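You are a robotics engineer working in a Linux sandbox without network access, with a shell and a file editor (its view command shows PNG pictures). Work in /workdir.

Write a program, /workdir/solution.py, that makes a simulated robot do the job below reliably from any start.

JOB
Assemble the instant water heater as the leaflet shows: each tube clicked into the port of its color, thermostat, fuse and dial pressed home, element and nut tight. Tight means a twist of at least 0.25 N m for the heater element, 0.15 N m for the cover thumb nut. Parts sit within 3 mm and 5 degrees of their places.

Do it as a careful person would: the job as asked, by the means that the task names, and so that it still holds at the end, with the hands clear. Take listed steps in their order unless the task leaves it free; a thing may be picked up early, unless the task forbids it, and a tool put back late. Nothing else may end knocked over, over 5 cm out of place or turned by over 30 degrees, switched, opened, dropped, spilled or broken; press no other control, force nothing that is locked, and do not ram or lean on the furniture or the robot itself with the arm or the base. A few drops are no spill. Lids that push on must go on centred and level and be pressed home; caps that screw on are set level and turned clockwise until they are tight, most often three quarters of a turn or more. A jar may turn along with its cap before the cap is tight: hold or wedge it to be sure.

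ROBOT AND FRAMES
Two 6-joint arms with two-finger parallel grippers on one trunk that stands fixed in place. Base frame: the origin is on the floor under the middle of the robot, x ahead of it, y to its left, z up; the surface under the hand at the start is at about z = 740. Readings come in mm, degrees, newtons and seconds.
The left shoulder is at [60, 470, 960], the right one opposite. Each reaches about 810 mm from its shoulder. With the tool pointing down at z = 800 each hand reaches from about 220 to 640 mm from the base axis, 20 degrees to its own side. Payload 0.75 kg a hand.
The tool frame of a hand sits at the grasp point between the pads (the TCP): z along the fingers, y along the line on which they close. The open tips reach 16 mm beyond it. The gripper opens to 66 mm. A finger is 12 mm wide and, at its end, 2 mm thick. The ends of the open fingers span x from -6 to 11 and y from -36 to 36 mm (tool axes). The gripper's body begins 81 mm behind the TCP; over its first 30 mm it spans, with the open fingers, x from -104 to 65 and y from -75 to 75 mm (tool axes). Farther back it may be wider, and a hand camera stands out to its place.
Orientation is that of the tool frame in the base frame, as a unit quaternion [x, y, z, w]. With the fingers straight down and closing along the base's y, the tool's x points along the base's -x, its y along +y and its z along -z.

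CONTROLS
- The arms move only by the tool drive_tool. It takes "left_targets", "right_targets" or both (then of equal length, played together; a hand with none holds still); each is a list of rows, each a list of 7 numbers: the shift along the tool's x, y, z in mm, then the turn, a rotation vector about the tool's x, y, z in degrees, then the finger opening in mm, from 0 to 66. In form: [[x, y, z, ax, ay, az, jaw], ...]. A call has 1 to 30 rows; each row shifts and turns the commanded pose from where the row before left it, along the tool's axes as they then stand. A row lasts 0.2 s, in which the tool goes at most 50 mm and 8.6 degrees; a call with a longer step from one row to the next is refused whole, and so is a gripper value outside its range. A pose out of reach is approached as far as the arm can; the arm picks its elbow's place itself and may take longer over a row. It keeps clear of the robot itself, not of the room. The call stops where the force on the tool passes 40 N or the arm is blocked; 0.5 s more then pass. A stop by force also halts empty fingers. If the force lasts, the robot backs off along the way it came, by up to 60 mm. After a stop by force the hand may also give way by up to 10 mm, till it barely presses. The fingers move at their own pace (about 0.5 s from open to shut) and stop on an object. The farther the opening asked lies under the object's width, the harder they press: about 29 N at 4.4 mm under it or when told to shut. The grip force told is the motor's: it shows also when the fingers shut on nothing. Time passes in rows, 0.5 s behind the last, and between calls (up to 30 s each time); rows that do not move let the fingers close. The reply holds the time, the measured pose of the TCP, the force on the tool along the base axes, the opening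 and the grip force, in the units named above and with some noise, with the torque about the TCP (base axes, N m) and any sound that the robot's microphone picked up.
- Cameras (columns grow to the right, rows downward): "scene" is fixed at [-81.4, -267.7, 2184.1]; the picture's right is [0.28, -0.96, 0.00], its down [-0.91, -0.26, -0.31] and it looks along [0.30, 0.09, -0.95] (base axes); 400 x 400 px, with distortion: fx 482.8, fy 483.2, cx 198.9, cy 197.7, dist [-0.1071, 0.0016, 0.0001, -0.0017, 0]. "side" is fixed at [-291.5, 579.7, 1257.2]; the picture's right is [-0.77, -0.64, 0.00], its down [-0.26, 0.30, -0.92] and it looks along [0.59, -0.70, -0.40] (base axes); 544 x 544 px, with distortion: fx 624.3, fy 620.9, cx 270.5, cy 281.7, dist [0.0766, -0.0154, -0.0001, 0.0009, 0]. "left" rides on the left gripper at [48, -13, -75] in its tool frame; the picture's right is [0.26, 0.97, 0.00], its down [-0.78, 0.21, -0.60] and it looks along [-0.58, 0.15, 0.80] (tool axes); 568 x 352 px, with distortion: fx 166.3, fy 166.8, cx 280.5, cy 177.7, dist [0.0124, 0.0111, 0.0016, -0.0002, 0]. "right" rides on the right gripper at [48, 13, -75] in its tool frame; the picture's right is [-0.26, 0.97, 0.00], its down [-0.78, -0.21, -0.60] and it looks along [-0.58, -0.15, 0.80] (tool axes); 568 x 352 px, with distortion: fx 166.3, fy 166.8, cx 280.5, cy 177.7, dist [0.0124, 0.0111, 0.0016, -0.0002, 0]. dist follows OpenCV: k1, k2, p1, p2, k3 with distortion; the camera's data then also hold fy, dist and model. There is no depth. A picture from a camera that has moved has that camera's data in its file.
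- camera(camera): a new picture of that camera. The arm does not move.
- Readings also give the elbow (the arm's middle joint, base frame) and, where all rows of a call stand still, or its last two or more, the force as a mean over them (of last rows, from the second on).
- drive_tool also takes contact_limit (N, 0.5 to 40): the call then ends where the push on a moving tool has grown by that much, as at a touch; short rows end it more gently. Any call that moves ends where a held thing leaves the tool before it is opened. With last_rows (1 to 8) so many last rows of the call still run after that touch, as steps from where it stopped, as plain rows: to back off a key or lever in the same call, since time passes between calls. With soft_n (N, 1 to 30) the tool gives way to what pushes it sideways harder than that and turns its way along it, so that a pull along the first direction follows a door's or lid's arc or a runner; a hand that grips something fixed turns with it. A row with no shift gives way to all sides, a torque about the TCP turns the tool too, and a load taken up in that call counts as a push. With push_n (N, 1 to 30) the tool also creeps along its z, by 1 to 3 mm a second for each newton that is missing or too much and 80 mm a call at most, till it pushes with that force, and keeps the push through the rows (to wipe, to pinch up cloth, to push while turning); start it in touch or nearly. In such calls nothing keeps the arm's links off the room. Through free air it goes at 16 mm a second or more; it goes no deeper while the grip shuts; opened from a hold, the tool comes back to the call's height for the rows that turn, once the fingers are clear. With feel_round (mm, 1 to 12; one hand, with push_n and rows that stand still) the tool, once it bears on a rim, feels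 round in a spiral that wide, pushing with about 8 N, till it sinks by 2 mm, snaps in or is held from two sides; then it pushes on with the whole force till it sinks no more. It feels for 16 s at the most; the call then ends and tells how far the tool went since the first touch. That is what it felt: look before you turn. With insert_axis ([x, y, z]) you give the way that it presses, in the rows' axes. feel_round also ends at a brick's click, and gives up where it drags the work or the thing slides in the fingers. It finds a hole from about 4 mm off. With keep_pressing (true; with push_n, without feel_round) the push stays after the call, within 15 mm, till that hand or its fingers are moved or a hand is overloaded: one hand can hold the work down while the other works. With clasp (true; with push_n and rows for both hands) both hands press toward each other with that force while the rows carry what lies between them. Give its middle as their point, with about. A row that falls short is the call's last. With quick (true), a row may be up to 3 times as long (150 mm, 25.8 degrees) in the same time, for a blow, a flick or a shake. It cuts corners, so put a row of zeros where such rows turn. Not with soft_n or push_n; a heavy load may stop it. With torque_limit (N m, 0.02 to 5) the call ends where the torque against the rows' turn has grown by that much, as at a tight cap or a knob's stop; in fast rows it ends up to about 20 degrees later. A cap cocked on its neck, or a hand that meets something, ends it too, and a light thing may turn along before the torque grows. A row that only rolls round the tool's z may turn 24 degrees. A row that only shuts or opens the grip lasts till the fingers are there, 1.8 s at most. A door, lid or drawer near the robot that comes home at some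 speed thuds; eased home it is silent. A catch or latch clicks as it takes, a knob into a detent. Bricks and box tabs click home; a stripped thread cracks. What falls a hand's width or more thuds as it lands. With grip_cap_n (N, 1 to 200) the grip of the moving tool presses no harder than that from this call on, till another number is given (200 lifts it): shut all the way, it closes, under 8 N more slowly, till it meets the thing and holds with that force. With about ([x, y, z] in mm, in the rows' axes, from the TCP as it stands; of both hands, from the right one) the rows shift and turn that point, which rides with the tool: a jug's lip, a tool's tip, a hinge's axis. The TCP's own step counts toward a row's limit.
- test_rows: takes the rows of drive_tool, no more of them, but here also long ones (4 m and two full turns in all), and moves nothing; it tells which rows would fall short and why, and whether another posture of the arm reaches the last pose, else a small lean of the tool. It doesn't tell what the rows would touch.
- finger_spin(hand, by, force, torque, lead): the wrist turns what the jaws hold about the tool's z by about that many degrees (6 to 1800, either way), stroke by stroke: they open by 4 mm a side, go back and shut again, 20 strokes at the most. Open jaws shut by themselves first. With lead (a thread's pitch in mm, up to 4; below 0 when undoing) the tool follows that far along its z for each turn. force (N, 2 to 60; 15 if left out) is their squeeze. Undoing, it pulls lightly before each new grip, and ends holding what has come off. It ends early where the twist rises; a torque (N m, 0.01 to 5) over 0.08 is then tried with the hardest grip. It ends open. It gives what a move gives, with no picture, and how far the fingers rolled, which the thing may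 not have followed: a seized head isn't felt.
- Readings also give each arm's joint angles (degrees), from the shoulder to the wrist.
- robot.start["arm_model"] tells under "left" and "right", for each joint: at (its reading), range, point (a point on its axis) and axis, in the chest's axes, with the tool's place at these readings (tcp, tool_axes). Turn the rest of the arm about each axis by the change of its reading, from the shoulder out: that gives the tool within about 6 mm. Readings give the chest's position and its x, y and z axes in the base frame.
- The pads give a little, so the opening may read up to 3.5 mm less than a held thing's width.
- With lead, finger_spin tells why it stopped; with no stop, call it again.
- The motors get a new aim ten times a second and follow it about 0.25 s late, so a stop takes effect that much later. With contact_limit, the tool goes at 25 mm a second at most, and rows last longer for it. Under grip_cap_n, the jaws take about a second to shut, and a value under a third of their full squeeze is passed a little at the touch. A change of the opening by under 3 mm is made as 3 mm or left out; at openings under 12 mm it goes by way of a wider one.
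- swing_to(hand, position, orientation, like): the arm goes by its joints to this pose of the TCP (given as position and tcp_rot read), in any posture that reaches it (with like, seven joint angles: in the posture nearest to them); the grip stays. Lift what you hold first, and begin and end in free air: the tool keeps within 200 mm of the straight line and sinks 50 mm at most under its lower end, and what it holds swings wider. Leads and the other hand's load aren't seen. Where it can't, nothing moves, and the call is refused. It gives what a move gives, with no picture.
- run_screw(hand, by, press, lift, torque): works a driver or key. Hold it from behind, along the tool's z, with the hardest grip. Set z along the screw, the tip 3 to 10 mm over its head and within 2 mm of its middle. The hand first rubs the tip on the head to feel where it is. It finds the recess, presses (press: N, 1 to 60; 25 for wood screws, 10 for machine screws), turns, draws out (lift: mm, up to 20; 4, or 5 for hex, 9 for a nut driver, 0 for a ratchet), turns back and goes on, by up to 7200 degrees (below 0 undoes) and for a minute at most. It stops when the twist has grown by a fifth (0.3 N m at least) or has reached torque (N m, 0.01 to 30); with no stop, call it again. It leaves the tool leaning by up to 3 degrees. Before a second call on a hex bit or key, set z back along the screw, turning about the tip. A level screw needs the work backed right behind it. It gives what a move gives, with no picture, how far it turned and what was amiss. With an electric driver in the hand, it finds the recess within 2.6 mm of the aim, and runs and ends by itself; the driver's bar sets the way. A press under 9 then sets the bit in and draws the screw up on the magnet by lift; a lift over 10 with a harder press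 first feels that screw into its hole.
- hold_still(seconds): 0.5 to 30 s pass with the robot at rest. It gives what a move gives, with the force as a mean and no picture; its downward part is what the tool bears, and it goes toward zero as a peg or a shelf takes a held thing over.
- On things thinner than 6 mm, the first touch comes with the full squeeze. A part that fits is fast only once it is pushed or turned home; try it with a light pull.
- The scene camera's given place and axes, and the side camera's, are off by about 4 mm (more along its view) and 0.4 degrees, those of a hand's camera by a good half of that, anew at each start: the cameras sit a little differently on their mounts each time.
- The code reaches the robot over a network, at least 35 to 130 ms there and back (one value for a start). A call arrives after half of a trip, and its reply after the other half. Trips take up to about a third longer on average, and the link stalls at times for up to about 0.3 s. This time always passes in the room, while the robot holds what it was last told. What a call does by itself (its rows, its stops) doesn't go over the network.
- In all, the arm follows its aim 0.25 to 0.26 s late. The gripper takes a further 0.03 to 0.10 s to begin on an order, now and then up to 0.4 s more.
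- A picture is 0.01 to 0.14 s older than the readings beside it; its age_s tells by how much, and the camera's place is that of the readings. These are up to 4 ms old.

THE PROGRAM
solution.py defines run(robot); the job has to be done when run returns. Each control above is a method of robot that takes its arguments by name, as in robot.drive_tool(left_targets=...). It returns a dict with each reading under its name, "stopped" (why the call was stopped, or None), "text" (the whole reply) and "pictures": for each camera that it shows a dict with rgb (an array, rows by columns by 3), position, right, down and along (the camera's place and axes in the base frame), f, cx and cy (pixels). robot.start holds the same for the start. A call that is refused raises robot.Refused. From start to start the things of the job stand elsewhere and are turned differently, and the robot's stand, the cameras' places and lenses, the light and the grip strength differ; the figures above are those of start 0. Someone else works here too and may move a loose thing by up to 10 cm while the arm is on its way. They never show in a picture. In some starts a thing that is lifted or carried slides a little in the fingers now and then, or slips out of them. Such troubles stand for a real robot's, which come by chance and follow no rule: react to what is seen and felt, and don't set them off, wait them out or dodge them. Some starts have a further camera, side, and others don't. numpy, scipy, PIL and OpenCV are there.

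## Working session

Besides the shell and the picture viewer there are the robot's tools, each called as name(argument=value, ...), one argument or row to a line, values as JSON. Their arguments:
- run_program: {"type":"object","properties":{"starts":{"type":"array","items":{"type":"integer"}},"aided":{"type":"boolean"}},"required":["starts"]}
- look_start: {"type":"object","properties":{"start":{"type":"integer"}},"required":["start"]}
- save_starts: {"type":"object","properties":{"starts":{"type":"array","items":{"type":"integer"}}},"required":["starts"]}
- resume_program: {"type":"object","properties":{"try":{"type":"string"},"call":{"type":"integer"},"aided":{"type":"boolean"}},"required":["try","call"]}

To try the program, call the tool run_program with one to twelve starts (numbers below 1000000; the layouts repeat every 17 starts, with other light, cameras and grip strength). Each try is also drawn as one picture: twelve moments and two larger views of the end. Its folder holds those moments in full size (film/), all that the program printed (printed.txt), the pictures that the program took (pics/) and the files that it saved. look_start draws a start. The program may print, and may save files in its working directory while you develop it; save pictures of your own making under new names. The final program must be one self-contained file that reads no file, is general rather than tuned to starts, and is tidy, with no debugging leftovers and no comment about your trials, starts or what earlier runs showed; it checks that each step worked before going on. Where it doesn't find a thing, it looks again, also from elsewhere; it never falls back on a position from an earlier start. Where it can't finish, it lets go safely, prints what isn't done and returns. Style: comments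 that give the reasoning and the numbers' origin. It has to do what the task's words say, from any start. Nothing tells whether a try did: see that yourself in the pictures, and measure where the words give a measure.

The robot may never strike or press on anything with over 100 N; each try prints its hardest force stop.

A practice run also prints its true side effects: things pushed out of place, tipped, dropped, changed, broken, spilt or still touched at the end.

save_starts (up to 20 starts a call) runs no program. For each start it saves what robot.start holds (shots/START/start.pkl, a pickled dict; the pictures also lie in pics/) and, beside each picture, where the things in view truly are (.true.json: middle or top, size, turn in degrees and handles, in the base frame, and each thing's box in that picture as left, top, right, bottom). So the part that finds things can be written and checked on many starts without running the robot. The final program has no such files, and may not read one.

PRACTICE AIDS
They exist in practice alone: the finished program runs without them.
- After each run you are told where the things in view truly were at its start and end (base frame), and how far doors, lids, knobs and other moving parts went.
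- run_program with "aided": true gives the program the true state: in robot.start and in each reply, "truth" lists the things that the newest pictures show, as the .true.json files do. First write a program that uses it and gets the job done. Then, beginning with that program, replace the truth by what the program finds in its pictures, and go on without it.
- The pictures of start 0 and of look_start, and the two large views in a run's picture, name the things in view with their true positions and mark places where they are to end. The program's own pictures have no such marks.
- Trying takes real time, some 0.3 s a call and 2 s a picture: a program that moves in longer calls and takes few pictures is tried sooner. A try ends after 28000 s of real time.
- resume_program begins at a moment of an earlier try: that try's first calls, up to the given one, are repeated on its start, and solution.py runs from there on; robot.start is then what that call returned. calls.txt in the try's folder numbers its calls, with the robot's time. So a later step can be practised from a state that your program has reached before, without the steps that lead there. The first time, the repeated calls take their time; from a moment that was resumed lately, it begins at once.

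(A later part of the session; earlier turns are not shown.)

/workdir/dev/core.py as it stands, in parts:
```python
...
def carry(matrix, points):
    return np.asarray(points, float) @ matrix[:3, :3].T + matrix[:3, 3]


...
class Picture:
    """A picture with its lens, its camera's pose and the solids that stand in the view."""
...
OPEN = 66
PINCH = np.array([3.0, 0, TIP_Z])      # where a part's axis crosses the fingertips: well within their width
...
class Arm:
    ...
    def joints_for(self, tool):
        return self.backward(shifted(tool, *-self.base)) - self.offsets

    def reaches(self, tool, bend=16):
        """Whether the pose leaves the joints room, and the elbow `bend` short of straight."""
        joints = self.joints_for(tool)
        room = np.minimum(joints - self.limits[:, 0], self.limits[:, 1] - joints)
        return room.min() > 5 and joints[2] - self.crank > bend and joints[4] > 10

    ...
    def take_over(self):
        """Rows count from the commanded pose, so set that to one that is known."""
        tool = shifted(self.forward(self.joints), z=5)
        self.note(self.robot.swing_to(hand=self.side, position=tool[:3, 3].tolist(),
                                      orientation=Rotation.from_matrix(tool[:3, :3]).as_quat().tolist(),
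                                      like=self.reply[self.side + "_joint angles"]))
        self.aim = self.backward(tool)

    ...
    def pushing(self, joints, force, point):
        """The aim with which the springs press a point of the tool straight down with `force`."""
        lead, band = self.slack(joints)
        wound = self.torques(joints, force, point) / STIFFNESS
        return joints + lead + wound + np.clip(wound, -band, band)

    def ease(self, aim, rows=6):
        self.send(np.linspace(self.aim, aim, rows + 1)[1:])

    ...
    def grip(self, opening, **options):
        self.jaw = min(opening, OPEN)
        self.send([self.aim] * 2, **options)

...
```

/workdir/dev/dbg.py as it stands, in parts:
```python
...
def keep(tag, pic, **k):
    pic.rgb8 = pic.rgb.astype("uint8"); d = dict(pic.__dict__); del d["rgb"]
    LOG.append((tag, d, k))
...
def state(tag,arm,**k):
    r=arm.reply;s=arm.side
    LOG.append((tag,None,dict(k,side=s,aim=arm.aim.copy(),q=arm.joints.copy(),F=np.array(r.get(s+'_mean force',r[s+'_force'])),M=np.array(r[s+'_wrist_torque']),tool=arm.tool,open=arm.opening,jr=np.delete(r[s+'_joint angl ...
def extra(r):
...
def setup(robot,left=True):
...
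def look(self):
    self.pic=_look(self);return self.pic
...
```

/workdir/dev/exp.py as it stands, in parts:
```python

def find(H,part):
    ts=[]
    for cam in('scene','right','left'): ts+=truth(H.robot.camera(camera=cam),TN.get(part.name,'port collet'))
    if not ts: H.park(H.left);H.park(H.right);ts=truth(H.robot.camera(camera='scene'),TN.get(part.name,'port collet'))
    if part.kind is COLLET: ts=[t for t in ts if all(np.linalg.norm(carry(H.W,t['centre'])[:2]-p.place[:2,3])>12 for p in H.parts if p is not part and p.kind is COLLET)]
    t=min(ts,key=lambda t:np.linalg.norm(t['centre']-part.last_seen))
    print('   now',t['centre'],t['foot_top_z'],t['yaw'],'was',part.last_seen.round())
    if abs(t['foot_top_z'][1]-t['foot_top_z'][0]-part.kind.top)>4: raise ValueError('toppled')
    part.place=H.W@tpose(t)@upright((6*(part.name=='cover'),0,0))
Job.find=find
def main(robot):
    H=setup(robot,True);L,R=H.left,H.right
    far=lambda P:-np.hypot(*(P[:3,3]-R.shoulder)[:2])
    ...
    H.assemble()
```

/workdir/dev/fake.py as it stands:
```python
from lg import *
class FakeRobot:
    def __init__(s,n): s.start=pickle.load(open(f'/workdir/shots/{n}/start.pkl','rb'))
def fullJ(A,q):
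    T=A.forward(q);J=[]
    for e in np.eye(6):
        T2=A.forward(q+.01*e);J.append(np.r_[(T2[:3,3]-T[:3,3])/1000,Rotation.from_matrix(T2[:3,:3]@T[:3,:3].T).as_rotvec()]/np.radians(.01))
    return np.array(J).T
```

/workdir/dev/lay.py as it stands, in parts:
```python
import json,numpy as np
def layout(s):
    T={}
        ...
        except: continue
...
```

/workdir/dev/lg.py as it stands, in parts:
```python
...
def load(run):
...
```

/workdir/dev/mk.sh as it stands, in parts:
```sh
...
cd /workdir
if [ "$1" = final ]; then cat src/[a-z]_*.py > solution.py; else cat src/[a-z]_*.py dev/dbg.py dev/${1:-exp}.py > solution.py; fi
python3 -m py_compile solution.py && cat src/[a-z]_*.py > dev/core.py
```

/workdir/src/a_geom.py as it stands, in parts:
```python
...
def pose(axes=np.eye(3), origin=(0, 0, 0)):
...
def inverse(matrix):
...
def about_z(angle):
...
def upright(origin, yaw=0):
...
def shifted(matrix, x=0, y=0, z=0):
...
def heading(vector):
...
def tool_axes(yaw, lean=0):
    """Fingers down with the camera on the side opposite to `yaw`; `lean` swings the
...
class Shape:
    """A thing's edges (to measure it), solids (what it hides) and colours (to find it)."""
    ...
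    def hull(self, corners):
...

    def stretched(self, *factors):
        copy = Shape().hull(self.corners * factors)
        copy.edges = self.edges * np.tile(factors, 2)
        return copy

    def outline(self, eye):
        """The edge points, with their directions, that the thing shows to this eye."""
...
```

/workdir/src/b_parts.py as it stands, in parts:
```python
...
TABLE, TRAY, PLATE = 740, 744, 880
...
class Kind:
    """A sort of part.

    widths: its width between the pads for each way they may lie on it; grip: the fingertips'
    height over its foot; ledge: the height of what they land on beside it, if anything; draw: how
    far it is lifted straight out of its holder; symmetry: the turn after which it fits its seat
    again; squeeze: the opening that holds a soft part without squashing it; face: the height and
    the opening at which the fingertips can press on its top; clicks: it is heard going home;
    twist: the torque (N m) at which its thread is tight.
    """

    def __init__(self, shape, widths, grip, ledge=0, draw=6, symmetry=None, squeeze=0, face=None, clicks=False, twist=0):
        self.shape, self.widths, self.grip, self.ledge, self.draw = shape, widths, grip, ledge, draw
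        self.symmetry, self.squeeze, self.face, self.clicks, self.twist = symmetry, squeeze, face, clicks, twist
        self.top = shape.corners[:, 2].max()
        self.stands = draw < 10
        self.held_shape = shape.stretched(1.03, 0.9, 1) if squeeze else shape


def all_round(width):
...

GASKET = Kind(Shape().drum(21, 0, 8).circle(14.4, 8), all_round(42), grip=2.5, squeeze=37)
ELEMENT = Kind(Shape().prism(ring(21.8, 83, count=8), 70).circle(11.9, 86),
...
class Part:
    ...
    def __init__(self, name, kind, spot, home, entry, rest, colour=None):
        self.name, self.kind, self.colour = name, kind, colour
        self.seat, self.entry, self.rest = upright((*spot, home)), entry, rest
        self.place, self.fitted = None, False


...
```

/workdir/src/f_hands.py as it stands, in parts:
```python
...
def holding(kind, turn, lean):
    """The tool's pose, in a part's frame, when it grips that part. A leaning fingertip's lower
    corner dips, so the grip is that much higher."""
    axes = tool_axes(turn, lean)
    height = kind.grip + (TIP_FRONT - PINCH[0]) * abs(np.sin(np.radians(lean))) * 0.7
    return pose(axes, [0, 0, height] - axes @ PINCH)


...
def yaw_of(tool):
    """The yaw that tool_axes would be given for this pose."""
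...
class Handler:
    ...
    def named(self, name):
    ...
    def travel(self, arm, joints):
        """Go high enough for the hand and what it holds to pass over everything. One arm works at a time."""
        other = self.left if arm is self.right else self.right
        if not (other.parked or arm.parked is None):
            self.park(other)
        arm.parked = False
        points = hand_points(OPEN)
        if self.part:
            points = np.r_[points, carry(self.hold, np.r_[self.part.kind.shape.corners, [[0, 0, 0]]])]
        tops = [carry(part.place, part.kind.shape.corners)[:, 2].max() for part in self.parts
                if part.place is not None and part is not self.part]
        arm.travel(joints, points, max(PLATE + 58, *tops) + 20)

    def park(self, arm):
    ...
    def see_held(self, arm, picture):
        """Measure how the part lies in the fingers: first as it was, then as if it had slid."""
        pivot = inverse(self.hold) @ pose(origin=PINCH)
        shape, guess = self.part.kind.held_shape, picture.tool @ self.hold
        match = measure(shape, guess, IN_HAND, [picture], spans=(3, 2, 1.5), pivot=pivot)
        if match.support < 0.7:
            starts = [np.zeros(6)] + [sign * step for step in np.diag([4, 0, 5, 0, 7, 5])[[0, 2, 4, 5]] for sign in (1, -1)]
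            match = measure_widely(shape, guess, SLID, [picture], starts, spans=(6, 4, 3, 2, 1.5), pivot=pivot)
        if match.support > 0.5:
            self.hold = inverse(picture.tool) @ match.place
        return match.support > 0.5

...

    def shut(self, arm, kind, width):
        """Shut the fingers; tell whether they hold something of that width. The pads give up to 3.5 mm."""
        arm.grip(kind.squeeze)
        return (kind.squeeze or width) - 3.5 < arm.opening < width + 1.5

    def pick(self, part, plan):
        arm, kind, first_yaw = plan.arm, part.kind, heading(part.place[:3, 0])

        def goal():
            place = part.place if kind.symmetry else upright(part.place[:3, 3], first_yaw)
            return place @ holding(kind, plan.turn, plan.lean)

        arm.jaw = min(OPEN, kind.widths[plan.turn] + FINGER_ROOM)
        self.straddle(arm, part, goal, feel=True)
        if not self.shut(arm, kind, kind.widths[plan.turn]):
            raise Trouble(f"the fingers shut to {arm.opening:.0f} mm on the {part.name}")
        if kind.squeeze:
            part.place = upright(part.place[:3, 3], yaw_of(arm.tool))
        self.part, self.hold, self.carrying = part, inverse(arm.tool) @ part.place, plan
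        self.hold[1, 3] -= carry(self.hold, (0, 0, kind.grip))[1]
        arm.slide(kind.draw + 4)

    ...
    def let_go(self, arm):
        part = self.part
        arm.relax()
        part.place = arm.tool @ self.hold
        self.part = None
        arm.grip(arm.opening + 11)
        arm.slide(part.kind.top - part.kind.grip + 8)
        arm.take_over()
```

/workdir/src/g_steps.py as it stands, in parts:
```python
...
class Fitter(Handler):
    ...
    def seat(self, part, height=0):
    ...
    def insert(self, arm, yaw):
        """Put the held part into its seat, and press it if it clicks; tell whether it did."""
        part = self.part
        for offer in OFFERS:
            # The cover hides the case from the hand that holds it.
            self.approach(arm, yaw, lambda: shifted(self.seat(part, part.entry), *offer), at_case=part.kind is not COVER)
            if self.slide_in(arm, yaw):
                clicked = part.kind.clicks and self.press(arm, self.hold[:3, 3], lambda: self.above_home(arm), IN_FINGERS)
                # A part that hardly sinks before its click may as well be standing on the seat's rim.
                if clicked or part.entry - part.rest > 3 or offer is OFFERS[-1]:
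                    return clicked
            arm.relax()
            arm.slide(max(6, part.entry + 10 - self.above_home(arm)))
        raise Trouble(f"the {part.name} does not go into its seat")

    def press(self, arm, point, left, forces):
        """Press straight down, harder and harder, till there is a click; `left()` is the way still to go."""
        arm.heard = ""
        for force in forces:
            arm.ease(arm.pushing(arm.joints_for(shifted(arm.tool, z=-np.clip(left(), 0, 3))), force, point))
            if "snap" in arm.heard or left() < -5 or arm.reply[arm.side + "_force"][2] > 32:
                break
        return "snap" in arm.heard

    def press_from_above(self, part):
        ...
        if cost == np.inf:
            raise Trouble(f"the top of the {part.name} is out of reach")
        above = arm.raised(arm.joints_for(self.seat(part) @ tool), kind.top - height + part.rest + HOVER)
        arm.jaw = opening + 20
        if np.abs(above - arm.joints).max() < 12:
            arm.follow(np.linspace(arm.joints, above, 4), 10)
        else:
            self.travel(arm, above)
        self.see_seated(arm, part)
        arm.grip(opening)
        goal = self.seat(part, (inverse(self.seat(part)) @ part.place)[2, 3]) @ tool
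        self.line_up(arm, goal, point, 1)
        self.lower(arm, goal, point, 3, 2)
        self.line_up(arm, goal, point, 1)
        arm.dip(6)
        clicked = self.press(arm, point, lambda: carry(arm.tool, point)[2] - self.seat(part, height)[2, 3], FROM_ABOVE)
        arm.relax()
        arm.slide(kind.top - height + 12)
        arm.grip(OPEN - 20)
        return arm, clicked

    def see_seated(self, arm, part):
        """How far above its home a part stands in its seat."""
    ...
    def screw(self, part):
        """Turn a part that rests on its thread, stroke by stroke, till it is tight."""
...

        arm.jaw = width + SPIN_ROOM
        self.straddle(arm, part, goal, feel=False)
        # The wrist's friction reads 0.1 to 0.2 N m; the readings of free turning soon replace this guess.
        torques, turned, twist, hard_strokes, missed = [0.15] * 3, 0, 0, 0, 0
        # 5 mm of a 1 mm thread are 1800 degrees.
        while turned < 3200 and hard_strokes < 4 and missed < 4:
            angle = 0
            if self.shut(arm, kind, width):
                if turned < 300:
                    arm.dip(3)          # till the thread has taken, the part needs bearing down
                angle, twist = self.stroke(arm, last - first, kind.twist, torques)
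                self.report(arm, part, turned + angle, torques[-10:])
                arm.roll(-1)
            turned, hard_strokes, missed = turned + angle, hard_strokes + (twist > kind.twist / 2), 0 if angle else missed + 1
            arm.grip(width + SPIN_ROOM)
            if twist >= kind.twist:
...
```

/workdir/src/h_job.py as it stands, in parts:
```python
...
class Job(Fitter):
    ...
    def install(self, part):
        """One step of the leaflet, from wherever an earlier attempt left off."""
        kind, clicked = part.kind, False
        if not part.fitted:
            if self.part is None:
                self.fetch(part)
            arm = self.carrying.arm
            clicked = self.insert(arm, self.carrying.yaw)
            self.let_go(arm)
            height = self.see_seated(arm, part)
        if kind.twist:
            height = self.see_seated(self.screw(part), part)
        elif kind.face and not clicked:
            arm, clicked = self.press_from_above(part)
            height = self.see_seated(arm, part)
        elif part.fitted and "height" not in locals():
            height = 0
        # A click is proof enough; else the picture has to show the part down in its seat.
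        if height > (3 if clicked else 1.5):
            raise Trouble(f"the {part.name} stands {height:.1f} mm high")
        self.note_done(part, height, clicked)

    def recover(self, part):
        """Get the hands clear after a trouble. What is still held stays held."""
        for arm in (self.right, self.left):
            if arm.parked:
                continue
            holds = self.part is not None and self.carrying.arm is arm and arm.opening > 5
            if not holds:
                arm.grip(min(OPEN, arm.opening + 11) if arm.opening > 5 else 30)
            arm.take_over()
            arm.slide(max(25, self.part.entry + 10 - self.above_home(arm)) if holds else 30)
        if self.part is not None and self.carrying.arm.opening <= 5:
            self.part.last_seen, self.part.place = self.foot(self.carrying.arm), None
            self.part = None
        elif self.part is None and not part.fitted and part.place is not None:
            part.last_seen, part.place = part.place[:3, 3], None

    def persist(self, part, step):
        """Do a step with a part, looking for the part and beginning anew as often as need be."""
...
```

View /workdir/v/a.png

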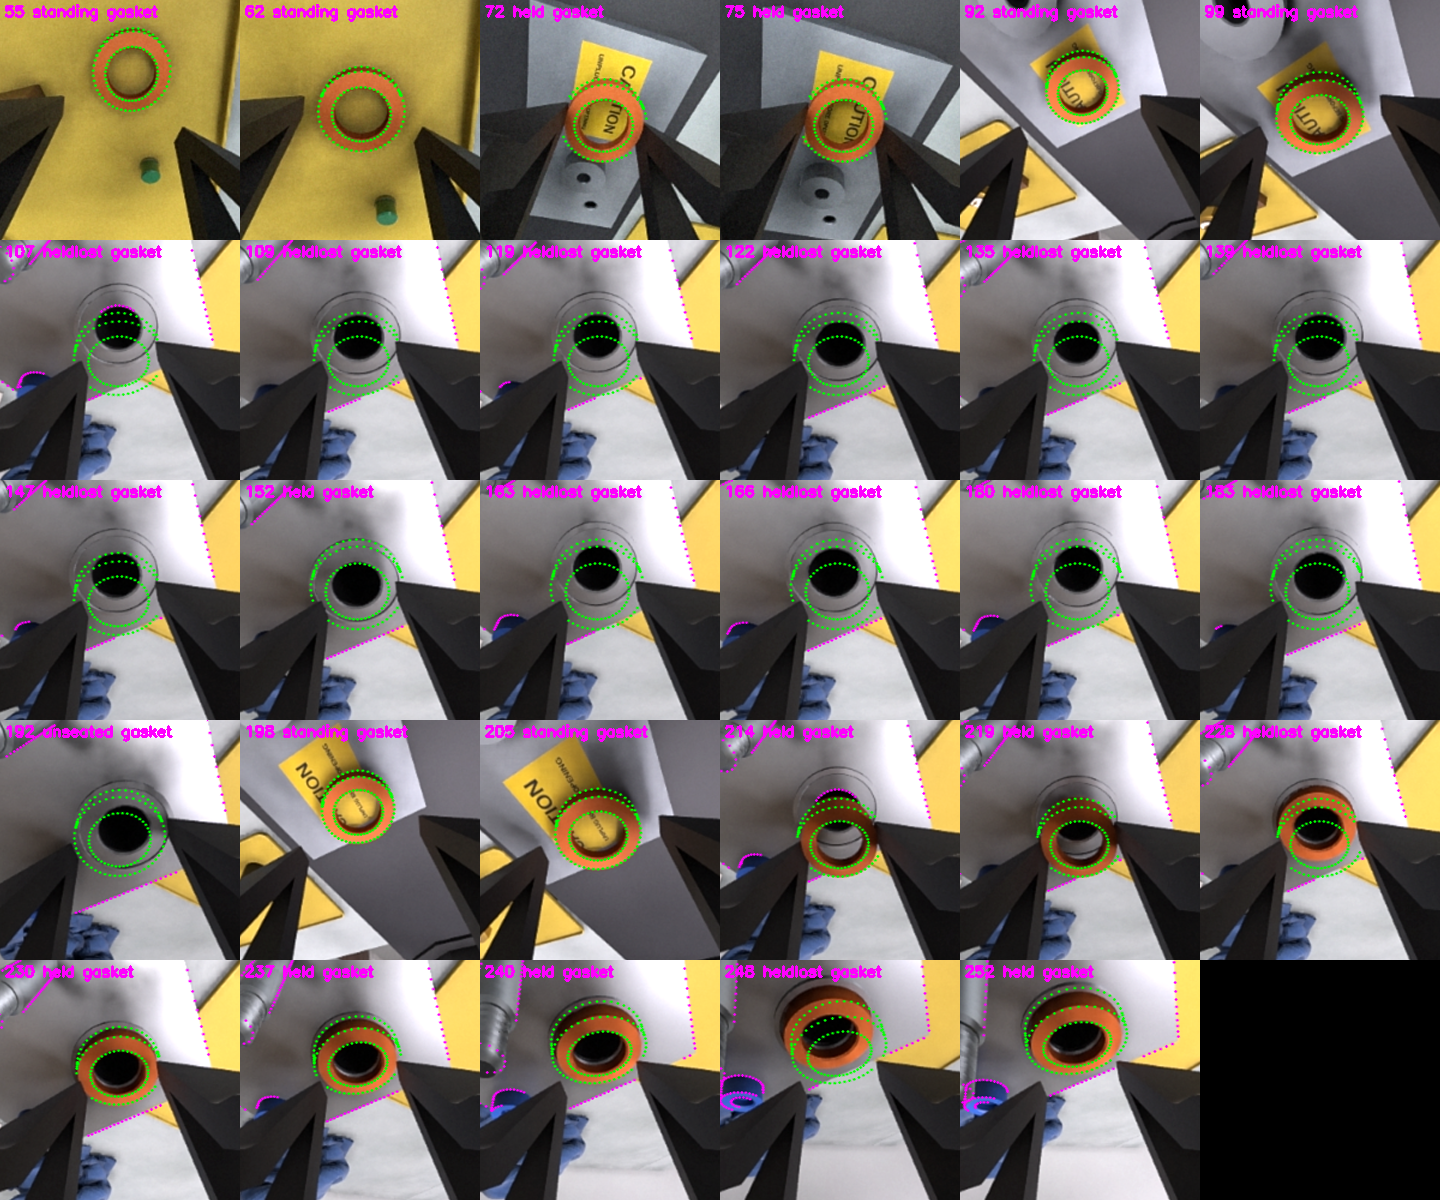

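```bash
cd /workdir/dev; python3 - <<'E'
from fake import *
L=load('023_start3')
for i in list(range(92,107))+list(range(198,229)):
    tag,p,k=L[i]
    if tag in('stroke','trial'): print(i,tag,k.get('a'),k.get('b'));continue
    if p is not None: print(i,'PIC',tag,k['place'][:3,3].round(1));continue
    print(i,'%.0f'%k['t'],tag[:6].ljust(6),carry(k['tool'],PINCH).round(1),'%.1f'%k['open'],'Fz%.0f'%k['F'][2],k['text'][:40])
E
sed -n 100,104p ../runs/023_start3/calls.txt | cut -c1-300
```

```text
92 PIC standing [109.6  36.5 868. ]
93 217 follow [111.7  40.8 901.8] 60.1 Fz-1 
94 220 dip    [110.2  37.6 873.9] 60.1 Fz3 
95 221 dip    [110.3  35.7 869.4] 60.1 Fz2 
96 222 dip    [110.5  37.4 869.3] 60.1 Fz4 
97 224 dip    [110.5  37.5 869.2] 60.1 Fz9 
98 225 dip    [110.2  37.2 873.4] 60.1 Fz-4 
99 PIC standing [109.8  36.4 868.4]
100 227 dip    [111.1  38.5 873.6] 60.1 Fz1 
101 228 dip    [110.1  37.8 872.3] 60.1 Fz4 
102 230 grip   [110.2  38.  871.4] 37.2 Fz3 
103 231 follow [110.   38.8 881.6] 37.4 Fz-0 
104 234 follow [110.8  44.  963.3] 37.0 Fz-2 
105 238 follow [474.8 -19.  965.4] 37.0 Fz1 
106 240 follow [472.9 -20.8 902.7] 37.0 Fz-0 
198 PIC standing [102.5  49.4 868. ]
199 379 follow [102.4  54.8 902.7] 59.0 Fz1 
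200 382 dip    [102.4  51.5 875.4] 59.0 Fz2 
201 383 dip    [102.5  49.4 870.5] 59.0 Fz2 
202 384 dip    [102.4  50.5 869.2] 59.0 Fz3 
203 386 dip    [102.4  50.5 869. ] 59.0 Fz6 
204 387 dip    [102.4  50.9 876.2] 59.0 Fz-2 
205 PIC standing [102.5  49.5 868.2]
206 389 dip    [102.1  52.1 876.4] 59.0 Fz3 
207 390 dip    [102.5  49.5 869.1] 59.0 Fz2 
208 391 dip    [102.2  49.3 870.7] 59.0 Fz-4 
209 393 grip   [101.6  49.4 871.2] 35.9 Fz-3 
210 394 follow [101.7  48.9 880.9] 35.9 Fz-1 
211 397 follow [102.7  54.9 962.7] 35.9 Fz-1 
212 402 follow [471.8 -19.9 965.6] 35.9 Fz-5 
213 404 follow [471.8 -21.  902.7] 35.9 Fz-3 
214 PIC held [473.4 -19.7 897.7]
215 406 nudge  [470.  -21.5 899.6] 35.9 Fz-1 
216 407 dip    [469.4 -21.8 898.6] 35.9 Fz-3 
217 408 dip    [469.  -23.  895.6] 35.9 Fz-4 
218 409 dip    [470.5 -21.4 895.9] 35.9 Fz4 
219 PIC held [472.2 -19.8 890.5]
220 411 nudge  [467.8 -24.  891.3] 35.9 Fz-3 
221 413 nudge  [469.  -21.9 891.4] 35.9 Fz1 
222 414 dip    [469.7 -21.3 889.3] 35.9 Fz3 
223 415 dip    [469.2 -21.3 885.4] 35.9 Fz3 
224 419 circle [469.3 -23.  881.6] 37.0 Fz-3 
225 trial [-1.89  0.19  4.02] [-0.17  0.72 -3.71]
226 421 ease   [469.1 -21.5 880.6] 35.2 Fz-1 
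227 424 follow [468.3 -21.6 898.7] 38.1 Fz-2 
228 PIC heldlost [469.8 -20.4 893.6]
100 190.9 s drive_tool
101 192.1 s drive_tool
102 194.2 s drive_tool
103 195.1 s swing_to
104 197.7 s drive_tool
```

```bash
cd /workdir; ls shots/0 shots/0/pics; cat dev/fake.py dev/lg.py dev/t3.py; python3 - <<'E'
import cv2,numpy as np
ims=[]
for s in (1,5,9):
    ims.append(np.hstack([cv2.imread(f'shots/{s}/pics/000_{c}.png') for c in('left','right')]+[cv2.imread(f'shots/{s}/pics/000_scene.png')[:352]]))
cv2.imwrite('v/a.png',np.vstack(ims))
E
```

```text
shots/0:
pics
start.pkl

shots/0/pics:
000_left.json
000_left.png
000_left.true.json
000_right.json
000_right.png
000_right.true.json
000_scene.json
000_scene.png
000_scene.true.json
000_side.json
000_side.png
000_side.true.json
from lg import *
class FakeRobot:
    def __init__(s,n): s.start=pickle.load(open(f'/workdir/shots/{n}/start.pkl','rb'))
def fullJ(A,q):
    T=A.forward(q);J=[]
    for e in np.eye(6):
        T2=A.forward(q+.01*e);J.append(np.r_[(T2[:3,3]-T[:3,3])/1000,Rotation.from_matrix(T2[:3,:3]@T[:3,:3].T).as_rotvec()]/np.radians(.01))
    return np.array(J).T
import pickle,sys,numpy as np,cv2
sys.path.insert(0,'/workdir/dev')
from core import *
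from sheet import *
np.set_printoptions(suppress=True,linewidth=200,precision=2)
def load(run):
    out=[]
    for tag,d,k in pickle.load(open(f'/workdir/runs/{run}/log.pkl','rb')):
        if d is None: out.append((tag,None,k)); continue
        p=Picture.__new__(Picture);p.__dict__.update(d);p.rgb=p.rgb8.astype(np.float32);out.append((tag,p,k))
    return out
def zoom(p,point,half,sc,tag='',marks=(),gain=1.):
    """crop round a 3d point; marks: list of (points3d,colour)"""
    c=p.pixels(np.array(point,float)) if len(point)==3 else np.array(point,float)
    M=np.array([[sc,0,half*sc-c[0]*sc],[0,sc,half*sc-c[1]*sc]],float)
    im=cv2.warpAffine(np.clip(p.rgb*gain,0,255).astype('uint8'),M,(int(2*half*sc),)*2,flags=cv2.INTER_CUBIC)
    for P,col in marks:
        if len(P)==0: continue
        for u in p.pixels(P)@M[:,:2].T+M[:,2]:
            if np.all(abs(u)<1e4): cv2.circle(im,tuple((u*16).astype(int).tolist()),12,col,-1,cv2.LINE_AA,4)
    cv2.putText(im,tag,(4,16),0,0.5,(255,0,255),2);return im
def drawn(p,shape,place,screens=()):
    e=shape.outline(carry(inverse(place),p.camera[:3,3]));P=carry(place,e[:,:3]);return P[p.shows(P,screens)]
def plan(p,place,z,x0,x1,y0,y1,k=6):
    X,Y=np.meshgrid(np.arange(x0*k,x1*k)/k,np.arange(y1*k,y0*k,-1)/k)
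    u=p.pixels(carry(place,np.stack([X,Y,0*X+z],-1))).astype(np.float32)
    return np.clip(cv2.remap(p.rgb,u,None,cv2.INTER_CUBIC),0,255).astype('uint8')
from fake import *
from lay import layout
import time
TN={'gasket':'heater gasket','fuse':'thermal fuse','thermostat':'thermostat','element':'heater element','thumb nut':'cover thumb nut','dial':'thermostat dial','white tube':'white vent tube','blue tube':'blue inlet tube','red tube':'red outlet tube','cover':'wiring cover'}
def tpose(t,z=None): return upright([t["centre"][0], t["centre"][1], t["foot_top_z"][0] if z is None else z], t["yaw"])
def world(n):
    H=Handler(FakeRobot(n));T=layout(n);H.case=tpose(T['instant heater case'],882)
    tray=tpose(T['tube tray'])
    ys=iter((-70,0,70))
    for p in H.parts:
        if p.name in TN: p.place=tpose(T[TN[p.name]])
        else: p.place=shifted(tray@upright((next(ys),-20,0)),z=4)
        if p.name=='cover': p.place=p.place@upright((6,0,0))
    return H
if __name__=='__main__':
  for n in range(17):
    H=world(n);L,R=H.left,H.right;out=[];t=time.time()
    f=lambda r:'%s'%('--' if r[0]==np.inf else '%.0f/%d'%(r[0],r[1]))
    cover=H.named('cover');st=upright((110,-20,828),-90)
    out.append('cov '+f(H.plan(L,cover,st,10,360)));cover.place=st
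    for p in H.parts:
        s=p.name[:3]+' '
        if p.name in('gasket','thermostat','fuse'):
            tg=st@upright((-52,0,35));s+=f(H.plan(L,p,tg,10,p.kind.symmetry))+' ';p.place=tg
        if p.name=='element': s+=f(H.plan(L,p,H.case@p.seat,p.entry+HOVER,None))+' '
        s+=f(H.plan(R,p,H.case@p.seat,p.entry+HOVER,p.kind.symmetry));p.place=H.case@p.seat;out.append(s)
    print(n,'|'.join(out),'%.0fs'%(time.time()-t))
```

View /workdir/v/a.png

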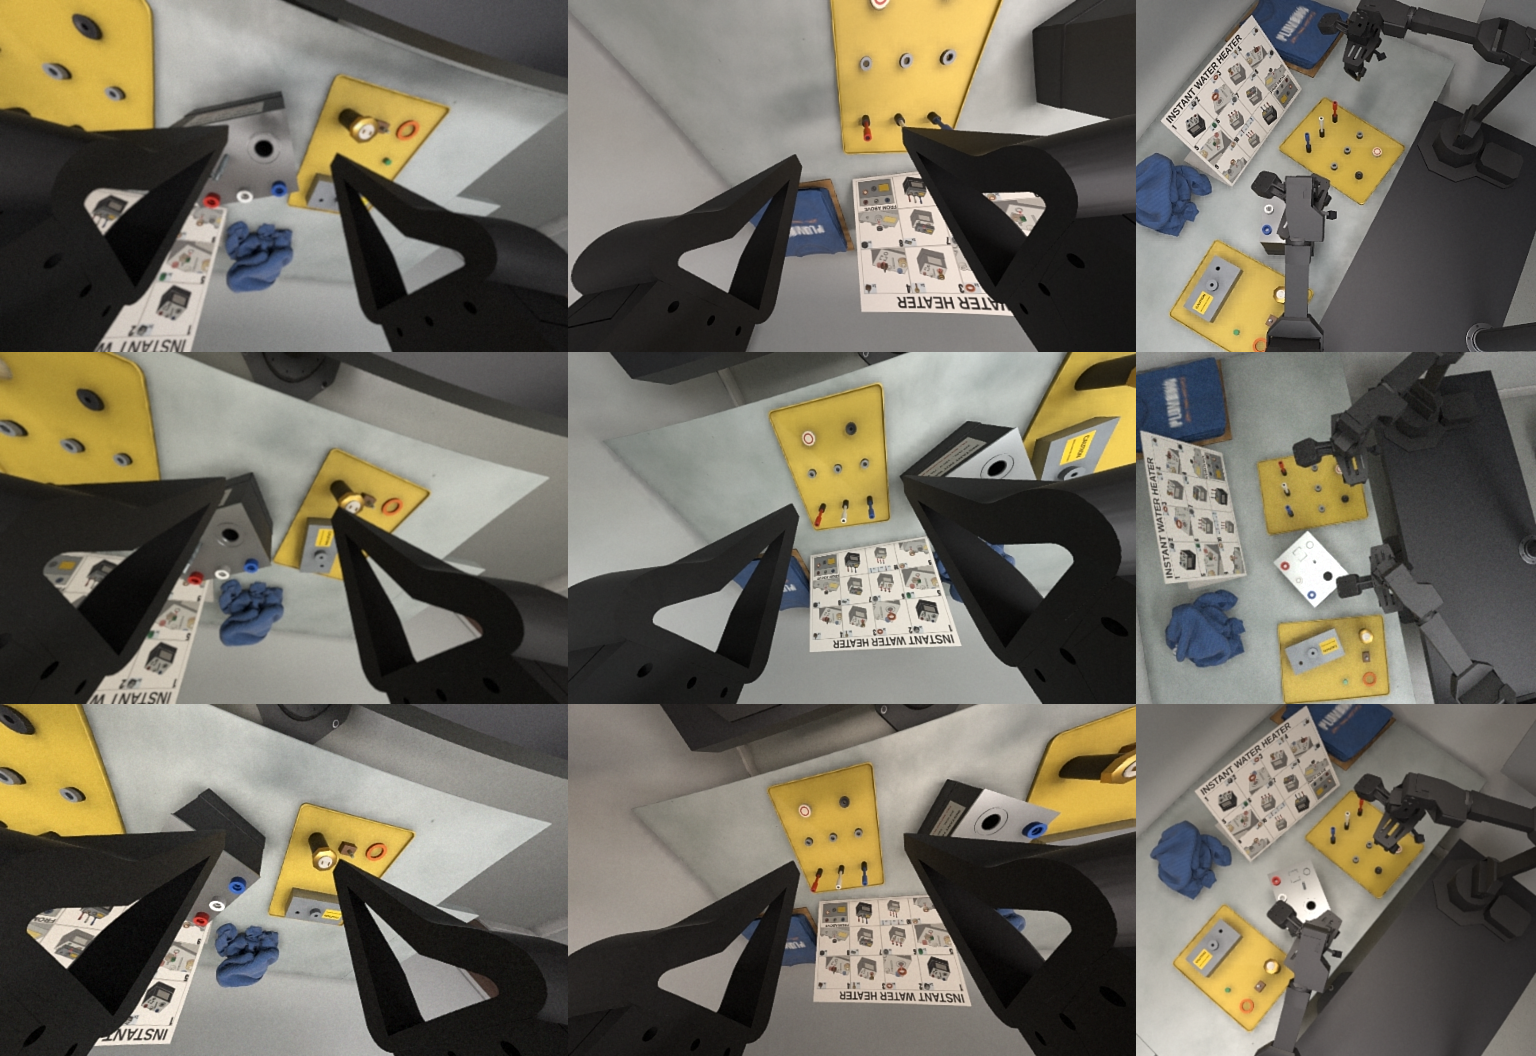

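```bash
cd /workdir; python3 - <<'E'
import re
def sub(f,a,b,n=1):
    s=open(f).read();assert a in s,(f,a);open(f,'w').write(s.replace(a,b) if n==0 else s.replace(a,b,n))
sub('src/a_geom.py','''    def stretched(self, *factors):
        copy = Shape().hull(self.corners * factors)
        copy.edges = self.edges * np.tile(factors, 2)
        return copy

''','')
f='src/b_parts.py'
sub(f,'''again; squeeze: the opening that holds a soft part without squashing it; face''','''again; aside: how far from its axis it is gripped (a soft ring, by its wall); face''')
sub(f,'squeeze=0, face','aside=0, face')
sub(f,'self.symmetry, self.squeeze, self.face, self.clicks, self.twist = symmetry, squeeze,','self.symmetry, self.aside, self.face, self.clicks, self.twist = symmetry, aside,')
sub(f,'''        self.held_shape = shape.stretched(1.03, 0.9, 1) if squeeze else shape
''','')
sub(f,'all_round(42), grip=2.5, squeeze=37)','all_round(6), grip=2.5, aside=17.7)')
sub(f,'self.place, self.fitted = None, False','self.place, self.last_seen, self.fitted = None, None, False')
f='src/f_hands.py'
sub(f,'[0, 0, height] - axes @ PINCH)','[0, 0, height] - axes @ (PINCH + [0, kind.aside, 0]))')
sub(f,'self.part.kind.held_shape','self.part.kind.shape')
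sub(f,'''    def shut(self, arm, kind, width):''','''    def shut(self, arm, width):''')
sub(f,'''        arm.grip(kind.squeeze)
        return (kind.squeeze or width) - 3.5 < arm.opening''','''        arm.grip(0)
        return width - 4 < arm.opening''')
sub(f,'self.shut(arm, kind, kind.widths','self.shut(arm, kind.widths')
sub(f,'''        if kind.squeeze:
            part.place = upright(part.place[:3, 3], yaw_of(arm.tool))
''','')
sub(f,'self.hold[1, 3] -= carry(self.hold, (0, 0, kind.grip))[1]','self.hold[1, 3] += kind.aside - carry(self.hold, (0, 0, kind.grip))[1]')
f='src/g_steps.py'
sub(f,'self.shut(arm, kind, width)','self.shut(arm, width)')
sub(f,'if clicked or part.entry - part.rest > 3','if clicked or not part.kind.clicks or part.entry - part.rest > 3')
sub(f,'''            arm.ease(arm.pushing(arm.joints_for(shifted(arm.tool, z=-np.clip(left(), 0, 3))), force, point))
''','''            try:
                arm.ease(arm.pushing(arm.joints_for(shifted(arm.tool, z=-np.clip(left(), 0, 3))), force, point))
            except Stopped:
                break
''')
sub(f,'''        arm.grip(OPEN - 20)
''','''        arm.take_over()
        arm.grip(OPEN - 20)
''')
f='src/h_job.py'
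sub(f,'''            height = self.see_seated(arm, part)
        if kind.twist:
            height = self.see_seated(self.screw(part), part)''','''            self.see_seated(arm, part)
        if kind.twist:
            self.see_seated(self.screw(part), part)''')
sub(f,'''            height = self.see_seated(arm, part)
        elif part.fitted and "height" not in locals():
            height = 0
''','''            self.see_seated(arm, part)
        height = (inverse(self.seat(part)) @ part.place)[2, 3]
''')
sub(f,'opening > 5','opening > 1.5',0);sub(f,'opening <= 5','opening <= 1.5')
sub('dev/dbg.py',"open=arm.opening,","open=arm.opening,gf=r[s+'_gripper_force'],")
E
cat > dev/exp3.py <<'E'

exec(open.__doc__ and '')
def view_pose(arm,spot,h):
    head=heading(np.subtract(spot,arm.shoulder[:2]))
    goal=pose(tool_axes(head),np.r_[spot,TRAY+h-75]+about_z(head)@[48-.18*h,0,0])
    while not arm.reaches(goal,24): goal=shifted(goal,*(about_z(head)@[-5,0,0]))
    return goal
def main(robot):
    H=setup(robot,True);L,R=H.left,H.right
    r=robot.camera(camera='scene');keep('scene',Picture(r['pictures']['scene']),truth=r['truth'],W=H.W,case=H.case,places=H.seen)
    P={p.name:p.place[:2,3] for p in H.parts}
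    for arm,spot,h in((R,P['white tube'],300),(R,P['dial'],300),(R,P['collet for the white port'],240),(R,(300,-60),330),(L,P['gasket'],300),(L,P['cover'],300),(L,P['thermostat'],240)):
        H.travel(arm,arm.joints_for(view_pose(arm,spot,h)));keep('over',arm.look(),side=arm.side,h=h)
    H.persist(H.parts[0],H.install)
    keep('over',R.look(),side='right',h=0)
    H.travel(R,R.joints_for(view_pose(R,(130,-20),330)));keep('over',R.look(),side='right',h=330,cover=H.named('cover').place)
    H.park(R);r=robot.camera(camera='scene');keep('scene',Picture(r['pictures']['scene']),truth=r['truth'])
E
sed -i '/^exec/d' dev/exp3.py; (sed -n '1,/^Job.find=find/p' dev/exp.py; cat dev/exp3.py) > dev/exp3b.py; mv dev/exp3b.py dev/exp3.py; dev/mk.sh exp3
```

```text
(no output)
```

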